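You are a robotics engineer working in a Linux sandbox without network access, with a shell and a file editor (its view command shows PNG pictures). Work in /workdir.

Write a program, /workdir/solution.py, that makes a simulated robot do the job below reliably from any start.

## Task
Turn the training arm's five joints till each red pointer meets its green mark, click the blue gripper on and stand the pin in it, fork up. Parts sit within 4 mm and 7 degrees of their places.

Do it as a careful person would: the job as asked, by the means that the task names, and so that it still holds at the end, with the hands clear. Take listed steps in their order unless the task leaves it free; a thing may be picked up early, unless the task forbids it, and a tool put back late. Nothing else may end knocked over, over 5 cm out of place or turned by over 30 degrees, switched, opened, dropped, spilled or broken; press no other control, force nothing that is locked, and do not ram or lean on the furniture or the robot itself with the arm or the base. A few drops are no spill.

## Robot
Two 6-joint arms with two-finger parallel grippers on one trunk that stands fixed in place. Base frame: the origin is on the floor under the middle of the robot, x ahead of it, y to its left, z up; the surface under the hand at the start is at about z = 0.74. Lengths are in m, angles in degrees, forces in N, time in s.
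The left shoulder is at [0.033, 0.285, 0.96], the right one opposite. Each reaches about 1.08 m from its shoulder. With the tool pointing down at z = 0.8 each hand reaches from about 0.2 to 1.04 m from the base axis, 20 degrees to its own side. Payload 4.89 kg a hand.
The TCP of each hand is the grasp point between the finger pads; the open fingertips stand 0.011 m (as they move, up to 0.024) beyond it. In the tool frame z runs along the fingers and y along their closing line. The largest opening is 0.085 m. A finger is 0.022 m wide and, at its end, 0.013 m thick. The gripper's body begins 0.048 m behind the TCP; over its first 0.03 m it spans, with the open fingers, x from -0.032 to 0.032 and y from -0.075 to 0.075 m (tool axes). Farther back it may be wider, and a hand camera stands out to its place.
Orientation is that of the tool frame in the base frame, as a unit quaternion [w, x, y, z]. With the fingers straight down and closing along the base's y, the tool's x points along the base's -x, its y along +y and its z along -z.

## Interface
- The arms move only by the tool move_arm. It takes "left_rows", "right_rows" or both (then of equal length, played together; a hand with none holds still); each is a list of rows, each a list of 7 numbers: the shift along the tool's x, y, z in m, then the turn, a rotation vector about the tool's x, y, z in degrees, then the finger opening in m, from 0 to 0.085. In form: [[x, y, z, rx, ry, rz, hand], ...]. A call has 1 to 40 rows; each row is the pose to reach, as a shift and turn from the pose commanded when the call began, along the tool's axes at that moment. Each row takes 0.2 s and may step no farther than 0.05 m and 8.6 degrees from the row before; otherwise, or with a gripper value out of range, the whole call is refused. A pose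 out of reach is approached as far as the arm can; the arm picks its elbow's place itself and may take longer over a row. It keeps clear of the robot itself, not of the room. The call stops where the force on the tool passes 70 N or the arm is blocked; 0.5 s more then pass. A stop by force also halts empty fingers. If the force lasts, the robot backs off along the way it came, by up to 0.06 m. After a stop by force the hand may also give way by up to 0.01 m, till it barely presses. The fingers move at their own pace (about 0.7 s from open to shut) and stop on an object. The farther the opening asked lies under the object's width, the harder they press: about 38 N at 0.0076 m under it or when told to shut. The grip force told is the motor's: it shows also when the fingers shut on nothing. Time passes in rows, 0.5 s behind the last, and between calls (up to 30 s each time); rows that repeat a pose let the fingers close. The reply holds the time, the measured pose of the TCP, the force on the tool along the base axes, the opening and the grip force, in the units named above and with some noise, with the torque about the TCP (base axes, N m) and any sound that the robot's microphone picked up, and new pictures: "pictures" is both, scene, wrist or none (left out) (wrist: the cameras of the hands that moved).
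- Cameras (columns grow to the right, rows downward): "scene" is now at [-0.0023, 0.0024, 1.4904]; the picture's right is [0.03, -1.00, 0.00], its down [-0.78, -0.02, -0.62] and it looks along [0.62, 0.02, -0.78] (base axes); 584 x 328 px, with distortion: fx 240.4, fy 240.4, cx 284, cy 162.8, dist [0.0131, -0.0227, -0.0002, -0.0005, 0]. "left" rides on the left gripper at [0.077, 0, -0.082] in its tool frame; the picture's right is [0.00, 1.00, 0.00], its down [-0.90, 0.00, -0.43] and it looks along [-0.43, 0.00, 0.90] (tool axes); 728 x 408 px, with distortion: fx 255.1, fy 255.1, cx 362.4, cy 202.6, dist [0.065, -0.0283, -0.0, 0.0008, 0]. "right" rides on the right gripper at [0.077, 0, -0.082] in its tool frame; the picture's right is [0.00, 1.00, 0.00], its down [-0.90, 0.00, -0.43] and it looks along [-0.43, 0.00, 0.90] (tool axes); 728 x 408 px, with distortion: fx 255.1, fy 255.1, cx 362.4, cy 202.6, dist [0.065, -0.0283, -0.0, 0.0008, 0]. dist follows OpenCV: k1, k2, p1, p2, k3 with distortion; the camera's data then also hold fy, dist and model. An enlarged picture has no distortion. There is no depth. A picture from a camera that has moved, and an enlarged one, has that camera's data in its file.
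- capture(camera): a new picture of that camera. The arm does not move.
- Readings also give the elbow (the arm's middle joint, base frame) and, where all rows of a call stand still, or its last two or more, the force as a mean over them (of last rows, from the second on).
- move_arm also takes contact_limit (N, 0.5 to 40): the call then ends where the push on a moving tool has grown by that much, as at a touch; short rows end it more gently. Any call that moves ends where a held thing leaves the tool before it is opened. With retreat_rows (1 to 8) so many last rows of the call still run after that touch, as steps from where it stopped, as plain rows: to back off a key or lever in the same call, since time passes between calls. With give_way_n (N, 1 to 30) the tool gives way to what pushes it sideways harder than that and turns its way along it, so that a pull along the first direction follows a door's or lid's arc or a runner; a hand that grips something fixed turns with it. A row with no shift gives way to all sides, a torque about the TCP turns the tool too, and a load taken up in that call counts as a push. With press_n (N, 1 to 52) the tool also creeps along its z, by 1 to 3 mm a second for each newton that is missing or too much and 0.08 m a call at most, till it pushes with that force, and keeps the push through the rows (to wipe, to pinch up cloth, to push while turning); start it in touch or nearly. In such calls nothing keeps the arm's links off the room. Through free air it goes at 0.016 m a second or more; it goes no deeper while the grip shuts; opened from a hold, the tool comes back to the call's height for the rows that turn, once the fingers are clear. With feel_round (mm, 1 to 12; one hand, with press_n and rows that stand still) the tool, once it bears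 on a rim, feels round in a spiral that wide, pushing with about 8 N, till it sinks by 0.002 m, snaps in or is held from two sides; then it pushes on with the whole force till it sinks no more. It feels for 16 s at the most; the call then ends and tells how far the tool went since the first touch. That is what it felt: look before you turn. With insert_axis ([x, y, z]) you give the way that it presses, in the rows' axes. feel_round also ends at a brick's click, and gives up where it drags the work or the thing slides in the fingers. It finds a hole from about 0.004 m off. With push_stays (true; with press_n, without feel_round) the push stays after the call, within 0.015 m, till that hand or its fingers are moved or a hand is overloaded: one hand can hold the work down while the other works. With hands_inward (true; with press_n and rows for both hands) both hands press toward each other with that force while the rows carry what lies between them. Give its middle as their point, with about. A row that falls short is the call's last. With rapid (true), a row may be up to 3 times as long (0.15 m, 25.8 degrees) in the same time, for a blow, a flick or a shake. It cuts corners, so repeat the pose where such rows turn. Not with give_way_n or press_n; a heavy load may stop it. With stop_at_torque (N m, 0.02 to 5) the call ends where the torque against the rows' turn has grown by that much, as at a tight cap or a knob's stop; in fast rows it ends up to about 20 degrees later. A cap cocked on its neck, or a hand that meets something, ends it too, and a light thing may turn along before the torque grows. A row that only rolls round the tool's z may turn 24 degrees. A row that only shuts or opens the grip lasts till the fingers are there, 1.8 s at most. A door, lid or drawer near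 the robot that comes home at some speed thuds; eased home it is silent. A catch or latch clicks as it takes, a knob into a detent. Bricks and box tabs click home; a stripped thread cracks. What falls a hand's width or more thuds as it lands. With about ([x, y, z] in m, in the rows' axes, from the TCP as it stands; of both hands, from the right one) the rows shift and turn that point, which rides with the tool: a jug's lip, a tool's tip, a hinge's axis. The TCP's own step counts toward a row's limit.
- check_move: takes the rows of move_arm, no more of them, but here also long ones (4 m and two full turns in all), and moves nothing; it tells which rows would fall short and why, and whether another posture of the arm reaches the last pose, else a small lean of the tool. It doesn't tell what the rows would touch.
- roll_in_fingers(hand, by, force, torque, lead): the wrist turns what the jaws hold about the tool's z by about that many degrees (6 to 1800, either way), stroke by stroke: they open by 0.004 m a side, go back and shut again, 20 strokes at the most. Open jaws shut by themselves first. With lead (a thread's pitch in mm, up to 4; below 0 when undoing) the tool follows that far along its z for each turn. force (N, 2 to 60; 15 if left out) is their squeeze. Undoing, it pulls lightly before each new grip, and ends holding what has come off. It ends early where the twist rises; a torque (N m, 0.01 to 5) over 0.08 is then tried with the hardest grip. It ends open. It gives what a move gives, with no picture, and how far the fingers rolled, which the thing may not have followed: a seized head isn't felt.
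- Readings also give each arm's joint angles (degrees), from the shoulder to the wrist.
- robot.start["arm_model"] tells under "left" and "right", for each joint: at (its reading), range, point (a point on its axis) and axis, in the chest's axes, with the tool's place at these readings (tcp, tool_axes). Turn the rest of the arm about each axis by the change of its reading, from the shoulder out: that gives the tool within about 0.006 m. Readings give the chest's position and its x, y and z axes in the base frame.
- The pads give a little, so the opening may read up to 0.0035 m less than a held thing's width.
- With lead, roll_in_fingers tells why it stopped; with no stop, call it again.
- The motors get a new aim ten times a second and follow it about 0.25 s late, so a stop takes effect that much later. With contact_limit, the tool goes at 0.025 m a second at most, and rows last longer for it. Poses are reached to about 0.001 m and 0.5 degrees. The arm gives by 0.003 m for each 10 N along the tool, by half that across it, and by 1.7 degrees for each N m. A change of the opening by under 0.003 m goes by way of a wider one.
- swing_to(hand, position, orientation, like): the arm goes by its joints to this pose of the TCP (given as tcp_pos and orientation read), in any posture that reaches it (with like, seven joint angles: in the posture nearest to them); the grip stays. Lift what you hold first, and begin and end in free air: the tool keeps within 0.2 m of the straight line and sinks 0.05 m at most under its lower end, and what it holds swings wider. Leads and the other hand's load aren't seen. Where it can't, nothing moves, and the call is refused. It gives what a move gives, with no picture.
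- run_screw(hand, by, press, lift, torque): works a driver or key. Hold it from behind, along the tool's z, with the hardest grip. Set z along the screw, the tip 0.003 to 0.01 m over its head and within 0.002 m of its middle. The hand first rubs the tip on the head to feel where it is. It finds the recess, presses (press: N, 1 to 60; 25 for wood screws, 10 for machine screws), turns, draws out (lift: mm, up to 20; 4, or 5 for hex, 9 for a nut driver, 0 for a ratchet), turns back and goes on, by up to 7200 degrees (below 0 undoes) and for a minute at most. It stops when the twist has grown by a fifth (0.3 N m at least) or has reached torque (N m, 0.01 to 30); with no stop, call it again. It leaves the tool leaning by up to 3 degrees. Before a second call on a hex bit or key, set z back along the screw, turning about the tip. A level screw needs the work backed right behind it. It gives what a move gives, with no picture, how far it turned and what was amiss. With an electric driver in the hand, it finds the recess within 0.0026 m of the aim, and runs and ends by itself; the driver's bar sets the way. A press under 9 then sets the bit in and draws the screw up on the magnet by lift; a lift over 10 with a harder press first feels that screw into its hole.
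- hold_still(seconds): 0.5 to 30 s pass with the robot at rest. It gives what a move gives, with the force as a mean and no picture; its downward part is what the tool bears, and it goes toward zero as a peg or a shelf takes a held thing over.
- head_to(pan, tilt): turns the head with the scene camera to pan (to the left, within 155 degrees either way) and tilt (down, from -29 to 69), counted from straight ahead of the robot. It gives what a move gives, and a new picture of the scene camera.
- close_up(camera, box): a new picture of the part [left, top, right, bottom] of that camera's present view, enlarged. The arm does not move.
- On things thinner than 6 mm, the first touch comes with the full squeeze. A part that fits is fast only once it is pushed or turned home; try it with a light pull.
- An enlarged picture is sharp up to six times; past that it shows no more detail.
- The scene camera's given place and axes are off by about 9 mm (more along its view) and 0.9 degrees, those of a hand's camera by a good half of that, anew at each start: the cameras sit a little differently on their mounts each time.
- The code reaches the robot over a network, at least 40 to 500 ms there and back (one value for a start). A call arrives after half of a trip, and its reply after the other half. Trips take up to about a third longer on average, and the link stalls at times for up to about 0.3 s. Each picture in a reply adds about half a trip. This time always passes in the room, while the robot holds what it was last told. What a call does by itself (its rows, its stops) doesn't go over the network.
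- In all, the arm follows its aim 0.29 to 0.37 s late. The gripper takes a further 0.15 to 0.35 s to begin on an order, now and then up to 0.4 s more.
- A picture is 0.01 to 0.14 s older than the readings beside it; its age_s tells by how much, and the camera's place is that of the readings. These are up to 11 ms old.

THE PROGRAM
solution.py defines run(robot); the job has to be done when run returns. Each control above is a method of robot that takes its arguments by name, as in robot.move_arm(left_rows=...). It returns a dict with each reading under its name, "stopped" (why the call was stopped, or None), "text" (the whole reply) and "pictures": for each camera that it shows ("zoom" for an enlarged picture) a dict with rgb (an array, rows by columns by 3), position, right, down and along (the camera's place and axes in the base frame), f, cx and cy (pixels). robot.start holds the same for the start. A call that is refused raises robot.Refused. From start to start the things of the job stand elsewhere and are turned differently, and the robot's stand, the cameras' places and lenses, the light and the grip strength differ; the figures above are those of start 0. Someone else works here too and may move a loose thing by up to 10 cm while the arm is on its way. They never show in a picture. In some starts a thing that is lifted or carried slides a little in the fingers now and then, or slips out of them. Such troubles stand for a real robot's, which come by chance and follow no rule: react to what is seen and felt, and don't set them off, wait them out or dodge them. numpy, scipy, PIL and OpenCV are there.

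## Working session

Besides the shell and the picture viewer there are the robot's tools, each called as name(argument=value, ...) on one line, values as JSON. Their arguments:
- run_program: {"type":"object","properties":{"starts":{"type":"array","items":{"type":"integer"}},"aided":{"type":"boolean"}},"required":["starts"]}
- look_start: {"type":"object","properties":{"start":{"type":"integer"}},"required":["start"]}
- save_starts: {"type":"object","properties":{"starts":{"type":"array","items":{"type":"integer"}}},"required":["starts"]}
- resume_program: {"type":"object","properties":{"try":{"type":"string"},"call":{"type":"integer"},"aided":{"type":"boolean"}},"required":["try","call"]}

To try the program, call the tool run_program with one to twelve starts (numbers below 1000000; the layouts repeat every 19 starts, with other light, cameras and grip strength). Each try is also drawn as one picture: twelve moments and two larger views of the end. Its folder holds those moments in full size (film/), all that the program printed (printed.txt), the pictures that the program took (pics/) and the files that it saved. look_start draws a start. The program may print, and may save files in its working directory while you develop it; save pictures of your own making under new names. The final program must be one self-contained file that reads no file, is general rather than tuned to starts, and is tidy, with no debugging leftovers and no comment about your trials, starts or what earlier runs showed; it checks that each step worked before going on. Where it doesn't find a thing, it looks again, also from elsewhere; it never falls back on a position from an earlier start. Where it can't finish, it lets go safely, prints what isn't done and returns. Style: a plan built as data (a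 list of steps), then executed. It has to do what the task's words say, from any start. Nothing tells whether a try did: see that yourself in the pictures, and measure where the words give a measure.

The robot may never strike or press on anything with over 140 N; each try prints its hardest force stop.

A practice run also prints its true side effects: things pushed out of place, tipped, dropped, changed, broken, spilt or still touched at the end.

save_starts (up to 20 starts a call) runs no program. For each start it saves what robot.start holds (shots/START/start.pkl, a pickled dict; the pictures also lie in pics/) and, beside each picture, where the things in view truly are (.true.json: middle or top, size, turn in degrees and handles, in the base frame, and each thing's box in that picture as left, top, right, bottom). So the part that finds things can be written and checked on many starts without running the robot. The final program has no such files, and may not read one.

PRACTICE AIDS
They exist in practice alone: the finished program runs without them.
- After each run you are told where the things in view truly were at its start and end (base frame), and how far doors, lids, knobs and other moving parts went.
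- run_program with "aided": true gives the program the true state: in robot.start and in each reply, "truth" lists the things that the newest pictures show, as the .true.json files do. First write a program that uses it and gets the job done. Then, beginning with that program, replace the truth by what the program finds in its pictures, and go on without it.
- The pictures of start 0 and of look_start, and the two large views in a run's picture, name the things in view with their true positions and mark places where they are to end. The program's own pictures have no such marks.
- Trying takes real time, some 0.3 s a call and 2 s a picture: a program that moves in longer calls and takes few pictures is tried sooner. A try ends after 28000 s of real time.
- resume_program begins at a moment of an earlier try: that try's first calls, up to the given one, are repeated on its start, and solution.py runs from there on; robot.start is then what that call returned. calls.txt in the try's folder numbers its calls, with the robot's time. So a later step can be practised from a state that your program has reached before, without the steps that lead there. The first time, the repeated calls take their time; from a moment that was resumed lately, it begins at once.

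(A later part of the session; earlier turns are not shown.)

```bash
cd /workdir && ls runs | tail -5 && wc runs/019_start5/log.txt && cut -c1-220 runs/019_start5/log.txt | head -100; cat /tmp/exp.py
```

```text
018_start2
018_start4
018_start5
018_start6
019_start5
  124  3292 16886 runs/019_start5/log.txt
right True [ 37. -16. 126. 126. 102.  35.] [-48. -26. 106.  80.  90. -48.] [ 360. -550. 1170.]
match 3 15 [303.59  33.35 739.62   0.     0.   115.78] 0.95 0
match 12 15 [290.42  29.84 743.62   0.     0.   166.91] 0.15 1
match 12 15 [302.46   4.58 743.62   0.     0.   167.89] 0.14 2
match 12 15 [278.04  59.46 743.62   0.     0.    25.45] 0.15 3
right True [-47. -26. 105.  79.  90. -47.] [ 48.  35.  90. 134.  99.  47.] [458. 164. 858.]
match 12 60 [414.13 162.37 748.62  67.03  71.58  69.61] 0.79 4
right True [ 48.  36.  90. 133. 100.  48.] [38. 54. 65. 94. 73. 33.] [463. 164. 768.]
right True [ 48.  36.  90. 133. 100.  48.] [ 41.  48.  77. 113.  81.  38.] [459. 164. 769.]
right True [ 48.  36.  90. 133. 100.  48.] [ 41.  47.  77. 113.  81.  38.] [459. 164. 771.]
right True [ 48.  36.  90. 133. 100.  48.] [ 45.  44.  87. 131.  90.  43.] [453. 164. 766.]
right True [ 48.  36.  90. 133. 100.  48.] [ 45.  44.  87. 131.  90.  43.] [453. 164. 769.]
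   check left hand would fall short: row 5 (row 5: the arm would meet the other arm; short by 0.05 m and 0.0 degrees; no clear posture reaches the last pose from here; it does with the tool turned by [-10.0, 10.0, 5.0] d
left False [-48. -26. 106.  80.  90. -48.] [ 12.  31. 108. 110.  83.  13.] [463. 164. 768.]
right True [ 48.  36.  90. 133. 100.  48.] [ 45.  44.  87. 131.  90.  43.] [453. 164. 771.]
   check left hand would fall short: row 4, 5 (row 4: the arm would meet the other arm; short by 0.082 m and 2.0 degrees; no clear posture reaches the last pose from here; it does with the tool turned by [-29.0, -1.0, 8.
left False [-48. -26. 106.  80.  90. -48.] [ 14.  25. 119. 129.  86.  16.] [459. 164. 769.]
   check left hand would fall short: row 4, 5 (row 4: the arm would meet the other arm; short by 0.081 m and 2.0 degrees; no clear posture reaches the last pose from here; it does with the tool turned by [-29.0, -1.0, 8.
left False [-48. -26. 106.  80.  90. -48.] [ 14.  25. 119. 129.  86.  16.] [459. 164. 771.]
   check left hand would fall short: row 4, 5 (row 4: the arm would meet the other arm; short by 0.098 m and 0.0 degrees; no clear posture reaches the last pose from here)
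left False [-48. -26. 106.  80.  90. -48.] [ 17.  22. 129. 151.  90.  19.] [453. 164. 766.]
   check left hand would fall short: row 5, 6 (row 5: the arm would meet the other arm; short by 0.098 m and 27.0 degrees; no clear posture reaches the last pose from here)
left False [-48. -26. 106.  80.  90. -48.] [  17.   22.  129.  151.   90. -161.] [453. 164. 766.]
   check left hand would fall short: row 4, 5 (row 4: the arm would meet the other arm; short by 0.096 m and 0.0 degrees; no clear posture reaches the last pose from here; it does with the tool turned by [-30.0, -1.0, 0.
left False [-48. -26. 106.  80.  90. -48.] [ 17.  22. 129. 151.  90.  19.] [453. 164. 769.]
   check left hand would fall short: row 5, 6 (row 5: the arm would meet the other arm; short by 0.079 m and 21.0 degrees; no clear posture reaches the last pose from here; it does with the tool turned by [-29.0, -1.0, 8
left False [-48. -26. 106.  80.  90. -48.] [  14.   25.  119.  129.   86. -164.] [459. 164. 769.]
   check left hand would fall short: row 4, 5 (row 4: the arm would meet the other arm; short by 0.096 m and 0.0 degrees; no clear posture reaches the last pose from here; it does with the tool turned by [-30.0, -1.0, 0.
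left False [-48. -26. 106.  80.  90. -48.] [ 17.  22. 129. 151.  90.  19.] [453. 164. 771.]
   check left hand would fall short: row 5, 6 (row 5: the arm would meet the other arm; short by 0.098 m and 27.0 degrees; no clear posture reaches the last pose from here)
left False [-48. -26. 106.  80.  90. -48.] [  17.   22.  129.  151.   90. -161.] [453. 164. 769.]
   check left hand would fall short: row 5, 6 (row 5: the arm would meet the other arm; short by 0.078 m and 21.0 degrees; no clear posture reaches the last pose from here; it does with the tool turned by [-29.0, -1.0, 8
left False [-48. -26. 106.  80.  90. -48.] [  14.   25.  119.  129.   86. -164.] [459. 164. 771.]
   check left hand would fall short: row 5, 6 (row 5: the arm would meet the other arm; short by 0.096 m and 27.0 degrees; no clear posture reaches the last pose from here)
left False [-48. -26. 106.  80.  90. -48.] [  17.   22.  129.  151.   90. -161.] [453. 164. 771.]
right True [ 48.  36.  90. 133. 100.  48.] [38. 54. 65. 94. 73. 33.] [463. 164. 768.]
right True [ 48.  36.  90. 133. 100.  48.] [ 41.  48.  77. 113.  81.  38.] [459. 164. 769.]
right True [ 48.  36.  90. 133. 100.  48.] [ 41.  47.  77. 113.  81.  38.] [459. 164. 771.]
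right True [ 48.  36.  90. 133. 100.  48.] [ 45.  44.  87. 131.  90.  43.] [453. 164. 766.]
right True [ 48.  36.  90. 133. 100.  48.] [ 45.  44.  87. 131.  90.  43.] [453. 164. 769.]
   check left hand would fall short: row 5 (row 5: the arm would meet the other arm; short by 0.05 m and 0.0 degrees; no clear posture reaches the last pose from here; it does with the tool turned by [-10.0, 10.0, 5.0] d
left False [-48. -26. 106.  80.  90. -48.] [ 12.  31. 108. 110.  83.  13.] [463. 164. 768.]
right True [ 48.  36.  90. 133. 100.  48.] [ 45.  44.  87. 131.  90.  43.] [453. 164. 771.]
   check left hand would fall short: row 4, 5 (row 4: the arm would meet the other arm; short by 0.082 m and 2.0 degrees; no clear posture reaches the last pose from here; it does with the tool turned by [-29.0, -1.0, 8.
left False [-48. -26. 106.  80.  90. -48.] [ 14.  25. 119. 129.  86.  16.] [459. 164. 769.]
   check left hand would fall short: row 4, 5 (row 4: the arm would meet the other arm; short by 0.081 m and 2.0 degrees; no clear posture reaches the last pose from here; it does with the tool turned by [-29.0, -1.0, 8.
left False [-48. -26. 106.  80.  90. -48.] [ 14.  25. 119. 129.  86.  16.] [459. 164. 771.]
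   check left hand would fall short: row 4, 5 (row 4: the arm would meet the other arm; short by 0.098 m and 0.0 degrees; no clear posture reaches the last pose from here)
left False [-48. -26. 106.  80.  90. -48.] [ 17.  22. 129. 151.  90.  19.] [453. 164. 766.]
   check left hand would fall short: row 5, 6 (row 5: the arm would meet the other arm; short by 0.098 m and 27.0 degrees; no clear posture reaches the last pose from here)
left False [-48. -26. 106.  80.  90. -48.] [  17.   22.  129.  151.   90. -161.] [453. 164. 766.]
   check left hand would fall short: row 4, 5 (row 4: the arm would meet the other arm; short by 0.096 m and 0.0 degrees; no clear posture reaches the last pose from here; it does with the tool turned by [-30.0, -1.0, 0.
left False [-48. -26. 106.  80.  90. -48.] [ 17.  22. 129. 151.  90.  19.] [453. 164. 769.]
   check left hand would fall short: row 5, 6 (row 5: the arm would meet the other arm; short by 0.079 m and 21.0 degrees; no clear posture reaches the last pose from here; it does with the tool turned by [-29.0, -1.0, 8
left False [-48. -26. 106.  80.  90. -48.] [  14.   25.  119.  129.   86. -164.] [459. 164. 769.]
   check left hand would fall short: row 4, 5 (row 4: the arm would meet the other arm; short by 0.096 m and 0.0 degrees; no clear posture reaches the last pose from here; it does with the tool turned by [-30.0, -1.0, 0.
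left False [-48. -26. 106.  80.  90. -48.] [ 17.  22. 129. 151.  90.  19.] [453. 164. 771.]
   check left hand would fall short: row 5, 6 (row 5: the arm would meet the other arm; short by 0.098 m and 27.0 degrees; no clear posture reaches the last pose from here)
left False [-48. -26. 106.  80.  90. -48.] [  17.   22.  129.  151.   90. -161.] [453. 164. 769.]
   check left hand would fall short: row 5, 6 (row 5: the arm would meet the other arm; short by 0.078 m and 21.0 degrees; no clear posture reaches the last pose from here; it does with the tool turned by [-29.0, -1.0, 8
left False [-48. -26. 106.  80.  90. -48.] [  14.   25.  119.  129.   86. -164.] [459. 164. 771.]
   check left hand would fall short: row 5, 6 (row 5: the arm would meet the other arm; short by 0.096 m and 27.0 degrees; no clear posture reaches the last pose from here)
left False [-48. -26. 106.  80.  90. -48.] [  17.   22.  129.  151.   90. -161.] [453. 164. 771.]
SEAT False
right True [ 48.  36.  90. 133. 100.  48.] [38. 54. 65. 94. 73. 33.] [463. 164. 768.]
right True [ 48.  36.  90. 133. 100.  48.] [ 41.  48.  77. 113.  81.  38.] [459. 164. 769.]
right True [ 48.  36.  90. 133. 100.  48.] [ 41.  47.  77. 113.  81.  38.] [459. 164. 771.]
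right True [ 48.  36.  90. 133. 100.  48.] [ 45.  44.  87. 131.  90.  43.] [453. 164. 766.]
right True [ 48.  36.  90. 133. 100.  48.] [ 45.  44.  87. 131.  90.  43.] [453. 164. 769.]
   check left hand would fall short: row 5 (row 5: the arm would meet the other arm; short by 0.05 m and 0.0 degrees; no clear posture reaches the last pose from here; it does with the tool turned by [-10.0, 10.0, 5.0] d
left False [-48. -26. 106.  80.  90. -48.] [ 12.  31. 108. 110.  83.  13.] [463. 164. 768.]
right True [ 48.  36.  90. 133. 100.  48.] [ 45.  44.  87. 131.  90.  43.] [453. 164. 771.]
   check left hand would fall short: row 4, 5 (row 4: the arm would meet the other arm; short by 0.082 m and 2.0 degrees; no clear posture reaches the last pose from here; it does with the tool turned by [-29.0, -1.0, 8.
left False [-48. -26. 106.  80.  90. -48.] [ 14.  25. 119. 129.  86.  16.] [459. 164. 769.]
   check left hand would fall short: row 4, 5 (row 4: the arm would meet the other arm; short by 0.081 m and 2.0 degrees; no clear posture reaches the last pose from here; it does with the tool turned by [-29.0, -1.0, 8.
left False [-48. -26. 106.  80.  90. -48.] [ 14.  25. 119. 129.  86.  16.] [459. 164. 771.]
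   check left hand would fall short: row 4, 5 (row 4: the arm would meet the other arm; short by 0.098 m and 0.0 degrees; no clear posture reaches the last pose from here)
left False [-48. -26. 106.  80.  90. -48.] [ 17.  22. 129. 151.  90.  19.] [453. 164. 766.]
   check left hand would fall short: row 5, 6 (row 5: the arm would meet the other arm; short by 0.098 m and 27.0 degrees; no clear posture reaches the last pose from here)
left False [-48. -26. 106.  80.  90. -48.] [  17.   22.  129.  151.   90. -161.] [453. 164. 766.]
   check left hand would fall short: row 4, 5 (row 4: the arm would meet the other arm; short by 0.096 m and 0.0 degrees; no clear posture reaches the last pose from here; it does with the tool turned by [-30.0, -1.0, 0.
left False [-48. -26. 106.  80.  90. -48.] [ 17.  22. 129. 151.  90.  19.] [453. 164. 769.]
   check left hand would fall short: row 5, 6 (row 5: the arm would meet the other arm; short by 0.079 m and 21.0 degrees; no clear posture reaches the last pose from here; it does with the tool turned by [-29.0, -1.0, 8
left False [-48. -26. 106.  80.  90. -48.] [  14.   25.  119.  129.   86. -164.] [459. 164. 769.]
   check left hand would fall short: row 4, 5 (row 4: the arm would meet the other arm; short by 0.096 m and 0.0 degrees; no clear posture reaches the last pose from here; it does with the tool turned by [-30.0, -1.0, 0.
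left False [-48. -26. 106.  80.  90. -48.] [ 17.  22. 129. 151.  90.  19.] [453. 164. 771.]
   check left hand would fall short: row 5, 6 (row 5: the arm would meet the other arm; short by 0.098 m and 27.0 degrees; no clear posture reaches the last pose from here)
left False [-48. -26. 106.  80.  90. -48.] [  17.   22.  129.  151.   90. -161.] [453. 164. 769.]
   check left hand would fall short: row 5, 6 (row 5: the arm would meet the other arm; short by 0.078 m and 21.0 degrees; no clear posture reaches the last pose from here; it does with the tool turned by [-29.0, -1.0, 8
left False [-48. -26. 106.  80.  90. -48.] [  14.   25.  119.  129.   86. -164.] [459. 164. 771.]
   check left hand would fall short: row 5, 6 (row 5: the arm would meet the other arm; short by 0.096 m and 27.0 degrees; no clear posture reaches the last pose from here)
left False [-48. -26. 106.  80.  90. -48.] [  17.   22.  129.  151.   90. -161.] [453. 164. 771.]
right True [ 48.  36.  90. 133. 100.  48.] [38. 54. 65. 94. 73. 33.] [463. 164. 768.]
right True [ 48.  36.  90. 133. 100.  48.] [ 41.  48.  77. 113.  81.  38.] [459. 164. 769.]
right True [ 48.  36.  90. 133. 100.  48.] [ 41.  47.  77. 113.  81.  38.] [459. 164. 771.]
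right True [ 48.  36.  90. 133. 100.  48.] [ 45.  44.  87. 131.  90.  43.] [453. 164. 766.]
right True [ 48.  36.  90. 133. 100.  48.] [ 45.  44.  87. 131.  90.  43.] [453. 164. 769.]
   check left hand would fall short: row 5 (row 5: the arm would meet the other arm; short by 0.05 m and 0.0 degrees; no clear posture reaches the last pose from here; it does with the tool turned by [-10.0, 10.0, 5.0] d
left False [-48. -26. 106.  80.  90. -48.] [ 12.  31. 108. 110.  83.  13.] [463. 164. 768.]
right True [ 48.  36.  90. 133. 100.  48.] [ 45.  44.  87. 131.  90.  43.] [453. 164. 771.]

def EXPERIMENT(j, robot):
    global VERBOSE
    VERBOSE = True
    wrap(Hand, 'allowed', lambda r, h, stops: log(h.name, r, h.joints.round(), *[s.round() for s in stops[-1:]], v6(h.forward(stops[-1])[0])[:3].round()))
    pose = j.find(PIN)
    j.loose[PIN.name] = placed(PIN.solids, pose)
    log('SEAT', j.within_reach(PIN, pose))
    for rest in PIN.rests: log('ASIDE', any(j.ways_to_carry(PIN, pose, j.free_places(PIN, [rest]), j.hands)))
    return True
```

```bash
cd /workdir && wc src/*.py && cat src/e_job.py
```

```text
  253  1373  9716 src/a_shapes.py
  220  1426 11225 src/b_vision.py
   98   620  4898 src/c_find.py
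  230  1317 11112 src/d_hand.py
  716  3881 34493 src/e_job.py
 1517  8617 71444 total
# ---------------------------------------------------------------- the job

class Job:
    """What is known of the bench, and the steps of the work."""

    TABLE = 0.74
    STAND_OFF = 0.06   # where a straight approach begins
    PLAY = 0.016       # how much wider than a thing the fingers open
    ON_MARK = 3.0      # degrees

    def __init__(self, robot):
        self.head = Head(robot)
        self.hands = [Hand(robot, "right"), Hand(robot, "left")]
        self.hand = self.hands[0]
        self.base = None
        self.angles = np.array(LEAFLET_ANGLES)
        self.unread = 0     # how many joints, from the turret on, may have moved since they were read
        self.views = []     # those of the last reading
        self.mounted = []
        self.loose = {}
        self.walls = np.zeros((0, 3))
        self.setbacks = 0   # of the step in hand

    # what stands where

    @property
    def table(self):
        return self.TABLE if self.base is None else self.base[2, 3]

    def flange(self, angles=None):
        return link_poses(self.base, self.angles if angles is None else angles)[5]

    def arm(self, angles=None, base=None, parts=None):
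        """The training arm with the parts on it; what is not given is as it stands."""
        base, angles = self.base if base is None else base, self.angles if angles is None else angles
        flange = link_poses(base, angles)[5]
        return arm_solids(base, angles) + [solid for part in (self.mounted if parts is None else parts)
                                           for solid in placed(part.solids, flange @ part.seat)]

    def things(self, angles=None, without=None):
        return self.arm(angles) + [
            solid for name, solids in self.loose.items() if name != without for solid in solids]

    def obstacles(self, angles=None, without=None):
        return np.vstack([surface(self.things(angles, without)), surface(TRUNK, 0.06), self.walls])

    # getting about

    def route(self, goal, margin=0.0):
        """Poses along a free way for the working hand to the goal, or None."""
        hand, obstacles, outline = self.hand, self.obstacles(), self.hand.outline()
        start, end = hand.solve(hand.aim, hand.joints), hand.solve(goal)

        def room(joints):
            return hand.room(joints, outline, obstacles, self.table)

        if start is None or room(end) <= margin:
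            return None
        ends = [(hand.aim, room(start)), (goal, room(end))]
        stops = [start, end] + [via for via in hand.detours(hand.aim, start) + hand.detours(goal, end) if room(via) > 0]

        def leg(a, b, wanted):
            """The even way between two stops, slower where it is narrow; None if it is too narrow."""
            length, share, way = hand.span(a, b), 0.0, []
            while share < 1:
                joints = a + (b - a) * share
                way.append(hand.forward(joints)[0])
                gap = room(joints)
                if gap < min(wanted, *(least - 0.002 + apart(way[-1], pose)[0] / 8 for pose, least in ends)):
                    return None
                share += np.clip(gap, 0.006, 0.035) / length
            return way + [hand.forward(b)[0]]

        for wanted in (0.025, 0.01, 0.003):
            lengths, legs = norm(np.array(stops)[:, None] - stops, axis=2) + 5, {}
            while (before := dijkstra(lengths, indices=0, return_predecessors=True)[1])[1] >= 0:
                hops = [(before[1], 1)]
                while hops[0][0]:
                    hops.insert(0, (before[hops[0][0]], hops[0][0]))
                for hop in sorted(set(hops) - set(legs), key=min):
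                    legs[hop] = leg(stops[hop[0]], stops[hop[1]], wanted)
                    if not legs[hop]:
                        break
                else:
                    if hand.allowed([stops[b] for _, b in hops]):
                        return [pose for hop in hops for pose in legs[hop]][1:-1] + [goal]
                    hop = max(hops, key=lambda hop: lengths[hop])
                lengths[hop] = 0
        return None

    def travel(self, goal, margin=0.0):
        """Go to the goal; False, with nothing moved, if there is no free way."""
        way = self.route(goal, margin)
        if way and not self.hand.follow(way):
            raise Stuck(f"the {self.hand.name} hand was stopped on its way")
        return bool(way)

    def go(self, goal):
        if not self.travel(goal):
            raise Stuck(f"the {self.hand.name} hand has no free way")

    def stand_before(self, target, distance, bearing, slant):
        """Bring the hand's camera as near to that viewpoint as it can get."""
        if not self.hand.load:
            self.hand.set_fingers(Hand.WIDE)
        return any(self.travel(self.hand.viewpoint(target, distance + more, bearing * share, slant + other), 0.025)
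                   for share in (1, 0.7, 0.4) for other in (0, -12, 12, -25) for more in (0, 0.04, 0.09))

    def use(self, hand):
        """Make this the working hand."""
        if hand is not self.hand:
            self.park()
            self.hand = hand
        if hand.base is None:
            self.calibrate()
        self.base = hand.base

    def is_parked(self):
        return apart(self.hand.pose, self.hand.home)[0] < 0.02

    def park(self):
        if not self.is_parked():
            self.go(self.hand.home)

    def clear_view(self):
        """Take both hands up and to the sides."""
        for hand in self.hands:
            raised = shift(max(0.0, self.TABLE + 0.38 - hand.aim[2, 3]) * Z) @ hand.aim
            if not hand.follow(line(hand.aim, raised, 0.035) + line(raised, hand.home, 0.035)):
                raise Stuck(f"the {hand.name} hand did not get to its side")

    # measuring the training arm

    def fit_arm(self, camera, views, place, angle, mount, **options):
        """Fit the arm to a camera's views; return its base, its angles and the camera's mount.

        place and mount are spreads as (metres, degrees), angle in degrees.
        """
        def model(changes):
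            for view in views:
                view.pose = view.given @ pose_of(camera.mount + changes[11:])
            return self.arm(self.angles + changes[6:11], self.base @ pose_of(changes[:6]))

        spread = np.r_[[place[0]] * 3, 0, 0, place[1], np.ones(5) * angle, np.repeat(mount, 3)]
        changes = fit(model, spread, views, **options)
        return self.base @ pose_of(changes[:6]), self.angles + changes[6:11], camera.mount + changes[11:]

    def link_support(self, views, link, angles):
        others = self.arm(angles)[len(arm_solids(self.base, angles)):]
        others += arm_solids(self.base, angles, [k for k in range(6) if k != link])
        return support(arm_solids(self.base, angles, [link]), views, others)

    def arm_views(self, camera):
        poses = link_poses(self.base, self.angles)
        tip = [poses[4][:3, 3], moved(poses[5], (0, 0, 0.07 + 0.04 * len(self.mounted)))]
        return [camera.view([pose[:3, 3] for pose in poses] + tip, 0.05), camera.view(tip, 0.03)]

    def middle(self):
        return np.mean([pose[:3, 3] for pose in link_poses(self.base, self.angles)], axis=0)

    def find_arm(self):
        self.head.face(*[(0, 50), (20, 42), (-20, 42), (0, 62)][self.setbacks % 4])
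        solids = arm_solids(np.eye(4), self.angles)
        wide = self.head.view(BENCH, 0)
        for guess in likeliest(wide, solids, arm_guesses(wide, self.TABLE), 0.025)[:3]:
            self.base = guess
            views = self.arm_views(self.head)[:1]
            self.base = fitted(solids, guess, views, (0.01, 0.01, 0.004, 0, 0, 6), spans=(0.015,))
            if support(self.arm(), views) > 0.4:
                self.walls = leaflet_walls(wide, self.table, self.arm())
                return
        raise Stuck("the training arm is not to be seen")

    def calibrate(self):
        """Find the working hand's camera mount, and the arm, from views all round."""
        hand, views = self.hand, []
        for bearing, slant in ((0, 40), (55, 45), (20, 8), (-55, 45)):
            if self.stand_before(self.middle(), 0.27, bearing, slant):
                views += self.arm_views(hand)
                if len(views) == 2:
                    self.base = self.fit_arm(hand, views[:1], (0.015, 2), 0, (0, 0), spans=(0.04, 0.012))[0]
        if len(views) < 6:
            raise Stuck(f"the {hand.name} hand cannot get round the training arm")
        self.base, _, hand.mount = self.fit_arm(hand, views[::2], (0.01, 2), 0, (0.005, 0.5), spans=(0.02, 0.008))
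        self.base, self.angles, hand.mount = self.fit_arm(hand, views, (0.005, 1), 2, (0.003, 0.5))
        if not self.confirm_angles(views, 5):
            raise Stuck("the joints do not show clearly")
        hand.base = self.base

    def measure_arm(self):
        """Calibrate the first hand on the arm, and the head on what that hand found."""
        self.use(self.hands[0])
        self.park()
        views = self.arm_views(self.head)[:1]
        self.head.mount = self.fit_arm(self.head, views, (0, 0), 0, (0.006, 0.6), spans=(0.04, 0.012))[2]
        self.walls = leaflet_walls(self.head.view(BENCH, 0), self.table, self.arm())

    def shows(self, joint, views):
        """Whether the views bear out the joint's angle, by some link that it carries."""
        return any(self.link_support(views, link, self.angles) > 0.5 for link in range(joint + 1, 6))

    def confirm_angles(self, views, count):
        """Whether the views bear out the first so many joints; one that is not as thought is tried all round."""
        for joint in range(count):
            if not self.shows(joint, views):
                tries = [self.angles + change * np.eye(5)[joint] for change in sorted(range(-180, 180, 2), key=abs)]
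                best = max(tries, key=lambda angles: self.link_support(views, joint + 1, angles))
                if self.link_support(views, joint + 1, best) < SURE:
                    return False
                self.angles = best
                self.angles = self.fit_arm(self.hand, views, (0.0004, 0.1), 2, (0, 0))[1]
        return True

    def near_seat(self, part, views, heights=(0,)):
        """Where the views show the part in or on its seat, or None."""
        below = self.mounted[:self.mounted.index(part)] if part in self.mounted else self.mounted
        others = self.arm(parts=below)
        seat = self.flange() @ part.seat
        poses = [fitted(part.solids, seat @ shift(height * Z), views, (0.001, 0.001, 0.003, 2, 2, 4), others, seat)
                 for height in heights]
        pose, share = best_of(part.solids, poses, views, others)
        return pose if share > SURE else None

    def sits(self, part, views):
        """Whether the views show the part home in its seat."""
        pose = self.near_seat(part, views)
        return pose is not None and np.less(apart(self.flange() @ part.seat, pose), (0.0025, 6)).all()

    def is_read(self):
        return not self.unread

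    def read_arm(self):
        """Measure the joint angles and see that the mounted parts sit; in doubt, from more sides."""
        views, spread = [], np.where(np.arange(5) < self.unread, 3, 0.1)
        for bearing in (0, 40, -40):
            if self.stand_before(self.middle(), 0.24 + 0.02 * self.setbacks, bearing, 45):
                views += self.arm_views(self.hand)
                self.angles = self.fit_arm(self.hand, views, (0.0004, 0.1), spread, (0, 0), reaches=WIDER)[1]
                if self.sits(self.mounted[-1], views) if self.mounted else self.shows(self.unread - 1, views):
                    break
        if not views:
            raise Stuck("there is no free place to look at the training arm from")
        while self.mounted and not self.sits(self.mounted[-1], views):
            print(f"The {self.mounted.pop().name} does not sit in its place.")
        if not self.mounted and not self.confirm_angles(views, self.unread):
            print("The joints do not show clearly; going by what the hand felt.")
        self.unread, self.views = 0, views

    # gripping

    def fits(self, hand, tools, width, clouds, spare=0.0):
        """Whether the open hand has room at each pose, and on its way in there, among that pose's obstacles."""
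        fingers, ways = finger_solids(width + self.PLAY), []
        for tool, cloud in zip(tools, clouds):
            stops = []
            for back in np.linspace(0, self.STAND_OFF, 4):
                stops.append(hand.solve(backed(tool, back), stops[-1] if stops else None))
                if hand.room(stops[-1], fingers, cloud, self.table, spare) < 0.0025:
                    return False
            ways.append([stops[-1], stops[0]])
        return all(map(hand.allowed, ways))

    def pick_one(self, options):
        """The first of the options; after setbacks, a later one."""
        some = list(islice(options, 1 + self.setbacks // 2))
        return some[-1] if some else None

    def close_in(self, tool, width):
        """From the stand-off, go in and grip; return the force on the hand as it was in free air."""
        hand = self.hand
        hand.pause()
        free_force = hand.force
        if not hand.glide(tool, 0.004, contact_limit=6):
            raise Stuck("the fingers touched something on their way in")
        hand.settle(tool)
        hand.set_fingers(0)
        if abs(hand.width - width + 0.001) > 0.004:
            raise Stuck("the fingers did not close on what they should")
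        return free_force

    def let_go(self):
        hand = self.hand
        hand.load = None
        hand.set_fingers(hand.width + self.PLAY)
        hand.follow(line(hand.aim, backed(hand.aim, self.STAND_OFF), 0.008))

    # turning the joints

    def felt_angles(self, link, hold, guess):
        """The joint angles that the pose of the gripping hand implies."""
        def miss(angles):
            off = vector_of(inv(link_poses(self.base, angles)[link] @ hold) @ self.hand.pose)
            return np.r_[off[:3] / MM, off[3:], (angles - guess) / 20]

        return least_squares(miss, guess).x

    def ways_to_turn(self, joint, aim):
        """Holds on the joint's handle, with their widths and the angles that one stroke then gets to.

        Long strokes and handy holds come first. The joints before this one are led onto their
        marks too, except by the mounted gripper, which that would pull off.
        """
        (link, grip, most), frame, goal = HANDLES[joint], np.eye(4), self.angles.copy()
        if link == 5 and self.mounted:
            grip, frame = GRIPPER.grip, GRIPPER.seat
        else:
            goal[:joint] = MARKS[:joint]
        rest = aim - self.angles[joint]
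        for strokes in sorted({int(abs(rest) / span) + 1 for span in (most, most / 2, most / 4)}):
            goal[joint] = self.angles[joint] + rest / strokes
< truncated lines 317-411 >
... self.setbacks % 3 < 2 else []
        else:
            places = self.spots_near(wide, "other", 0.012, 0.05, self.things())
            standing = [] if block is None else [moved(block, (x * MM, 0, HOLE_FLOOR)) for x in HOLES]
        for spot in standing:
            yield camera, turned_about(spot, whole=180)
        for spot, bearing in product(places, (0, 60)):
            if self.stand_before(spot, 0.2, bearing * np.sign(self.base[1, 3] - spot[1]), 25):
                yield self.hand, [pose for rest in part.rests for pose in turned_about(spot, rest)]

    def find(self, part):
        """Where the part is: on the bench or, after a mishap, perched on its seat."""
        self.loose.pop(part.name, None)
        pose = self.near_seat(part, self.views, np.linspace(0, part.depth, 4))
        if pose is not None:
            return pose
        for camera, wide in self.lookouts():
            for eye, poses in self.guesses(part, camera, wide):
                view = eye.view([moved(pose, (0, 0, 0.025)) for pose in poses], 0.04)
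                pose, share = best_match(view, part.solids, poses, 0.012, self.things())
                if share > SURE:
                    return pose
        raise Stuck(f"the {part.name} is not to be seen")

    def look_again(self, part, pose):
        """From the stand-off, the part's exact pose."""
        others = self.things(without=part.name)
        view = self.hand.view(surface(placed(part.solids, pose)), 0.012)
        around = turned_about(pose[:3, 3], shift(-pose[:3, 3]) @ pose)
        matches = [best_match(view, part.solids, [pose], 0.003, others),
                   best_match(view, part.solids, around[-7:] + around[:8], 0.01, others)]
        pose, share = max(matches, key=lambda match: match[1])
        if share < SURE:
            raise Stuck(f"the {part.name} is no longer where it was")
        return pose

    # carrying a part

    def seats(self, part, angles=None):
        """The part's seat, both ways round."""
        return [self.flange(angles) @ part.seat @ turn(Z, yaw) for yaw in (0, 180)]

    def free_places(self, part, rests):
        """Poses for the part on bare bench, well away from everything, and handy for its seat."""
        cloud = np.vstack([self.obstacles(without=part.name), surface(self.arm(MARKS))])[:, :2]
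        around = [moved(self.base, (x, y, 0)) for x in (-0.1, -0.03, 0.04) for y in (-0.24, -0.2, 0.2, 0.27)]
        around.sort(key=lambda spot: -min(0.13, norm(cloud - spot[:2], axis=1).min()))
        return [shift(spot) @ turn(Z, yaw) @ rest
                for rest in rests for spot in around[:3] for yaw in (90, 0, 180, 270)]

    def ways_to_carry(self, part, pose, targets, hands, angles=None):
        """Hands and grasps with room both at the part and at one of the targets, the handiest first."""
        others = self.obstacles(angles, without=part.name)
        cloud = np.vstack([others, surface(placed(part.solids, pose))])
        options = [grasp for grasp in grasps(part.grip, roll_of(pose)) if tilt_of(pose @ grasp.tool) < 80]
        rated = [(doubt + 1.5 * self.hand.blindness(tool) + awkwardness([pose @ tool, target @ tool]), g, t)
                 for g, (tool, _, doubt) in enumerate(options) for t, target in enumerate(targets)
                 if tilt_of(target @ tool) < 95]
        rated = sorted((cost + 25 * (hand.base is None), h, g, t) for h, hand in enumerate(hands) for cost, g, t in rated)

        @cache
        def reaches(hand, g, spare):
            return self.fits(hand, [pose @ options[g].tool], options[g].width, [cloud], spare)

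        for spare, (_, h, g, t) in product((0.012, 0.0), rated):
            hand, (tool, width, _) = hands[h], options[g]
            if reaches(hand, g, spare) and self.fits(hand, [targets[t] @ tool], width, [others], spare):
                yield hand, tool, width

    def fetch(self, part, pose, targets):
        """Pick the part up so that it can be brought to one of the targets."""
        hands = self.hands
        for _ in range(4):
            self.loose[part.name] = placed(part.solids, pose)
            choice = self.pick_one(self.ways_to_carry(part, pose, targets, hands))
            if not choice:
                raise Stuck(f"there is no room to grip the {part.name}")
            hand, hold, width = choice
            self.use(hand)
            hand.set_fingers(width + self.PLAY)
            self.go(backed(pose @ hold, self.STAND_OFF))
            planned, pose, hands = pose, self.look_again(part, pose), [hand]
            if np.less(apart(planned, pose), (0.004, 8)).all():
                break
        else:
            raise Stuck(f"the {part.name} does not stay where it is seen")
        hand.follow(line(hand.aim, backed(pose @ hold, self.STAND_OFF)))
        self.close_in(pose @ hold, width)
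        hand.load, self.views = (part, inv(hold)), []
        del self.loose[part.name]
        hand.follow(line(hand.aim, shift(0.03 * Z) @ hand.aim, 0.003))
        self.check_load()

    def check_load(self):
        if self.hand.width < Hand.EMPTY:
            raise Stuck(f"the {self.hand.load[0].name} slipped out of the fingers")

    def bring(self, targets, height):
        """Carry the load to that height over the handiest target at which the hand has room; return that one."""
        hand, cloud = self.hand, self.obstacles()
        for target in sorted(targets, key=lambda target: round(awkwardness([hand.carrying(target)]))):
            tool = hand.carrying(target)
            if self.fits(hand, [tool], hand.width, [cloud]) and self.travel(shift(height * Z) @ tool):
                return target
        raise Stuck(f"there is no room to bring the {hand.load[0].name} where it should go")

    def put_down(self, places):
        hand, part = self.hand, self.hand.load[0]
        place = self.bring(places, 0.03)
        self.look_at_load()
        hand.settle(shift(0.015 * Z) @ hand.carrying(place))
        if hand.glide(shift(0.003 * Z) @ hand.carrying(place), 0.001, contact_limit=4):
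            hand.glide(shift(-0.002 * Z) @ hand.carrying(place), 0.0004, contact_limit=2)
        self.loose[part.name] = placed(part.solids, place)
        self.let_go()

    def empty_hand(self):
        if self.hand.load:
            part = self.hand.load[0]
            self.put_down(self.free_places(part, part.rests[:2]))

    def within_reach(self, part, pose):
        """Whether the part can be taken from there to its seat once the joints are on their marks."""
        return any(self.ways_to_carry(part, pose, self.seats(part, MARKS), self.hands, MARKS))

    def set_aside(self, part, pose):
        """Move the part to a free place; if the arm hangs over it, swing that away first."""
        self.loose[part.name] = placed(part.solids, pose)
        for rest, swing in product(part.rests[:2], (0, -50, 50)):
            places, angles = self.free_places(part, [rest]), self.angles + swing * np.eye(5)[0]
            if any(self.ways_to_carry(part, pose, places, self.hands, angles)):
                if swing:
                    self.turn_joint(0, angles[0])
                    self.read_arm()
                    self.park()
                self.fetch(part, pose, places)
                self.put_down(places)
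                return
        raise Stuck(f"there is no room to grip the {part.name}")

    def make_room(self):
        """If the turned arm would hang over the blue gripper, set that aside first."""
        self.empty_hand()
        pose = self.find(GRIPPER)
        self.loose[GRIPPER.name] = placed(GRIPPER.solids, pose)
        if not self.within_reach(GRIPPER, pose):
            self.set_aside(GRIPPER, pose)

    # mounting a part

    def look_at_load(self, *points):
        """Measure how the part lies in the fingers, in a view that also shows the points.

        Returns the view, or None if the part does not show clearly in it.
        """
        hand, others = self.hand, self.things()
        part, held = hand.load
        view = hand.view(np.vstack([surface(placed(part.solids, hand.pose @ held)), *points]), 0.012)
        self.check_load()

        def tipped(angle, spread, **options):
            return fitted(part.solids, hand.pose @ turn(Y, angle) @ held, [view], spread, others, hand.pose, **options)

        pose, share = best_of(part.solids, [tipped(0, (0.0007, 0.0004, 0.0004, 0.3, 0.1, 0.3))], [view], others)
        if share < 0.8:
            slid = [tipped(angle, (0.004, 0.0004, 0.004, 0.5, 5, 0.5), spans=(0.016,)) for angle in range(-48, 49, 8)]
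            slid, better = best_of(part.solids, slid, [view], others)
            if better > share + 0.08:
                pose, share = slid, better
        if share < 0.5:
            return None
        hand.load = part, inv(hand.pose) @ pose
        return view

    def sight(self, seat):
        """Measure, in one picture, the held part and its seat; return where the seat really is."""
        hand = self.hand
        part, held = hand.load
        view = self.look_at_load(moved(seat, (0, 0, -0.02)))
        if view is None:
            raise Stuck(f"the {part.name} does not show clearly in the fingers")
        if np.greater(apart(held, hand.load[1]), (0.005, 6)).any():
            raise Stuck(f"the {part.name} slid in the fingers")
        near = self.arm()[len(arm_solids(self.base, self.angles, range(4))):]
        cover = placed(part.solids, hand.pose @ hand.load[1])
        return fitted(placed(near, inv(seat)), seat, [view], (0.001, 0.001, 0.0002, 0, 0, 0), cover)

    def feel_home(self, seat):
        """Lower the held part in small steps, following where the seat's rim pushes it; whether it went home."""
        hand, part, bumps = self.hand, self.hand.load[0], 0
        hand.pause(1.5)
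        free_force = hand.force
        for _ in range(70):
            height = (inv(seat) @ hand.pose @ hand.load[1])[2, 3]
            push = (hand.force - free_force) @ seat[:3, :3]
            last_bit = height < 0.002
            bumped = push[2] > (5.5 if last_bit and part.clicks else 2.8)
            if "snap" in hand.sounds if part.clicks else height < 0.0003 or bumped and last_bit:
                return True
            bumps += bumped
            if bumps > 5 or height < -0.003:
                break
            if norm(push[:2]) > (0.8 if bumped else 1.5):
                seat = seat @ shift(np.clip(0.00025 * push, -0.0007, 0.0007) * (1, 1, 0))
            step = 0.0008 if bumped else -0.0005 if last_bit else -0.001
            hand.nudge(hand.carrying(seat @ shift(height * Z)), shift(step * seat[:3, 2]))
            self.check_load()
        hand.follow(line(hand.aim, shift((part.depth + 0.01 - height) * seat[:3, 2]) @ hand.aim, 0.002))
        return False

    def insert(self):
        """Bring the held part over its seat, aim it by sight, lower it home and let go."""
        hand, part = self.hand, self.hand.load[0]
        expected = self.bring(self.seats(part), part.depth + 0.02)
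        for gap in (0.006, 0.003):
            seat = self.sight(expected)
            hand.settle(hand.carrying(seat @ shift((part.depth + gap) * Z)))
        self.unread = 5
        if not self.feel_home(self.sight(expected)):
            raise Stuck(f"the {part.name} did not go home")
        self.let_go()
        self.mounted.append(part)

    def is_mounted(self, part):
        return part in self.mounted

    def mount(self, part):
        if self.setbacks % 4 == 3 or self.hand.load and self.hand.load[0] is not part:
            self.empty_hand()
        if not self.hand.load:
            pose = self.find(part)
            if not self.within_reach(part, pose):
                self.set_aside(part, pose)
                return
            self.fetch(part, pose, self.seats(part))
        self.insert()

    # setbacks

    def recover(self):
        """Unless a part is still held, open the fingers and draw back; have the joints read anew."""
        hand = self.hand
        hand.pause(1.5)
        if not hand.load or hand.width < Hand.EMPTY:
            self.let_go()
        if hand.base is not None:
            self.unread = 5

    def leave_safely(self):
        for action in (self.empty_hand, self.park) if self.base is not None else ():
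            try:
                action()
            except (Stuck, self.hand.robot.Refused) as reason:
                print(f"While clearing the hands: {reason}.")


# ---------------------------------------------------------------- the plan

# check tells whether the step holds; one without is done once its action has gone through.
# A step is carried out up to `runs` times; the work goes on without one that is not `needed`.
Step = namedtuple("Step", "words action check details runs needed", defaults=(None, (), 10, True))

PLAN = [
    Step("take the hands out of view", Job.clear_view),
    Step("find the training arm", Job.find_arm),
    Step("measure the training arm", Job.measure_arm),
    Step("read the joints", Job.read_arm, Job.is_read, runs=100),
    Step("get the blue gripper out of the arm's way", Job.make_room, runs=4, needed=False),
    *(Step(f"turn the {name} to its mark", Job.turn_joint, Job.is_on_mark, (joint,))
      for joint, name in enumerate(JOINTS)),
    Step("true the joints up", Job.true_up, Job.is_true, runs=3, needed=False),
    Step("bring back joints that gave way", Job.bring_back, Job.has_kept, runs=5, needed=False),
    Step("click the blue gripper on", Job.mount, Job.is_mounted, (GRIPPER,), runs=12),
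    Step("stand the pin in the gripper", Job.mount, Job.is_mounted, (PIN,), runs=12),
    Step("take the hands clear", Job.park, Job.is_parked),
]
MOST_SETBACKS = 10


def execute(plan, job):
    """Always carry out the first step that does not hold; return the steps that are left undone."""
    runs, setbacks = Counter(), Counter()

    def holds(step):
        return step.check(job, *step.details) if step.check else runs[step.words] > setbacks[step.words]

    def spent(step):
        return runs[step.words] >= step.runs or setbacks[step.words] >= MOST_SETBACKS

    def next_step():
        return next((step for step in plan if not holds(step) and (step.needed or not spent(step))), None)

    while (step := next_step()) and not spent(step):
        runs[step.words] += 1
        job.setbacks = setbacks[step.words]
        try:
            step.action(job, *step.details)
        except (Stuck, job.hand.robot.Refused) as reason:
            print(f"While trying to {step.words}: {reason}.")
            setbacks[step.words] += 1
            job.recover()
    if step:
        job.leave_safely()
    return [step for step in plan if step.needed and not holds(step)]


def run(robot):
    undone = execute(PLAN, Job(robot))
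    if undone:
        print("Not done: " + "; ".join(step.words for step in undone) + ".")
    else:
        print("Done: the pointers are on their marks, the gripper is on and the pin stands in it.")
```

```bash
cd /workdir && sed -n 315,413p src/e_job.py
```

```text
                if self.fits(self.hand, handles @ grasp.tool, grasp.width, clouds):
                    yield frame @ grasp.tool, grasp.width, goal.copy()

    def is_on_mark(self, joint):
        return abs(self.angles[joint] - MARKS[joint]) < self.ON_MARK

    def turn_joint(self, joint, aim=0.0):
        """Grip the arm and lead the joint one stroke towards the aim, which is its mark unless given."""
        self.empty_hand()
        self.use(self.hands[self.setbacks // 3 % 2])
        hand, link = self.hand, HANDLES[joint][0]
        choice = self.pick_one(self.ways_to_turn(joint, aim))
        if not choice:
            raise Stuck(f"there is no room to turn the {JOINTS[joint]}")
        hold, width, goal = choice
        start = link_poses(self.base, self.angles)[link]
        hand.set_fingers(width + self.PLAY)
        self.go(backed(start @ hold, self.STAND_OFF))
        free_force = self.close_in(start @ hold, width)

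        self.unread, lead, asked = link, inv(start) @ hand.aim, goal
        way = np.linspace(self.angles, goal, 2 + int(np.abs(goal - self.angles).max() / 2.5))[1:]
        for _ in range(4):
            poses = [link_poses(self.base, angles)[link] @ lead for angles in way]
            went = hand.follow(poses + poses[-1:] * 2, contact_limit=30)
            self.angles = self.felt_angles(link, hold, goal)
            if not went:
                raise Stuck(f"the {JOINTS[joint]} resisted")
            if (np.abs(goal - self.angles) < (0.4, 0.4, 0.4, 0.7, 0.7)).all() or abs(goal[joint]) > self.ON_MARK:
                break
            asked = asked + np.clip(0.7 * (goal - self.angles), -1.5, 1.5)
            way = [asked]
        hand.relax(free_force)
        self.let_go()

    def offset(self, angles):
        """How far the pin's place is from where it is with every pointer on its mark."""
        ends = [moved(self.flange(some) @ PIN.seat, [0 * Z, 0.035 * Z]) for some in (angles, MARKS)]
        return norm(ends[0] - ends[1], axis=1).max()

    def is_true(self):
        too_late = bool(self.mounted or self.hand.load)
        return too_late or self.offset(self.angles) < 0.0012 and np.abs(self.angles - MARKS).max() < 1

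    def true_up(self):
        """Take out what the joints are still off by, all at once, with the flange in the fingers."""
        self.turn_joint(4)

    def has_kept(self):
        return self.offset(self.angles) < 0.003

    def bring_back(self):
        """Turn back the joint that takes the pin's place farthest off."""
        self.turn_joint(int(np.argmax([self.offset(alone) for alone in np.diag(self.angles)])))

    # finding the loose things

    def lookouts(self):
        """Cameras with a wide view of the bench, from one place after another."""
        for pan, tilt in ((0, 50), (10, 60)):
            self.park()
            self.head.face(pan, tilt)
            yield self.head, self.head.view(BENCH, 0)
        for x, y in ((0, 0.2), (0, -0.2), (-0.15, 0), (0.12, 0.05)):
            spot = moved(self.base, (x, y, 0))
            if self.stand_before(spot, 0.38, -200 * y, 15):
                yield self.hand, self.hand.view(spot, 0.2)

    def spots_near(self, view, colour, least, most, known=()):
        """Places on the bench, round the arm, under patches of that colour and size."""
        found = spots(view, colour, self.table + 0.012, least, most, known) - 0.012 * Z
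        distances = norm(found - self.base[:3, 3], axis=1)
        return [found[k] for k in np.argsort(distances)[:5] if distances[k] < 0.55]

    def find_block(self, camera, wide):
        for spot in self.spots_near(wide, "black", 0.04, 0.12):
            view = camera.view(spot + 0.02 * Z, 0.06)
            pose, share = best_match(view, BLOCK, turned_about(spot, whole=180), 0.024, self.arm())
            if share > SURE:
                self.loose["block"] = placed(BLOCK, pose)
                return pose
        return None

    def guesses(self, part, camera, wide):
        """Cameras, each with the poses to try in its picture: first with the part standing, then lying."""
        block = self.find_block(camera, wide)
        if part is GRIPPER:
            if block is not None:
                self.loose[PIN.name] = placed(PIN.solids, block)
            places = self.spots_near(wide, "blue", 0.01, 0.05)
            standing = places if self.setbacks % 3 < 2 else []
        else:
            places = self.spots_near(wide, "other", 0.012, 0.05, self.things())
            standing = [] if block is None else [moved(block, (x * MM, 0, HOLE_FLOOR)) for x in HOLES]
        for spot in standing:
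            yield camera, turned_about(spot, whole=180)
        for spot, bearing in product(places, (0, 60)):
            if self.stand_before(spot, 0.2, bearing * np.sign(self.base[1, 3] - spot[1]), 25):
                yield self.hand, [pose for rest in part.rests for pose in turned_about(spot, rest)]
```

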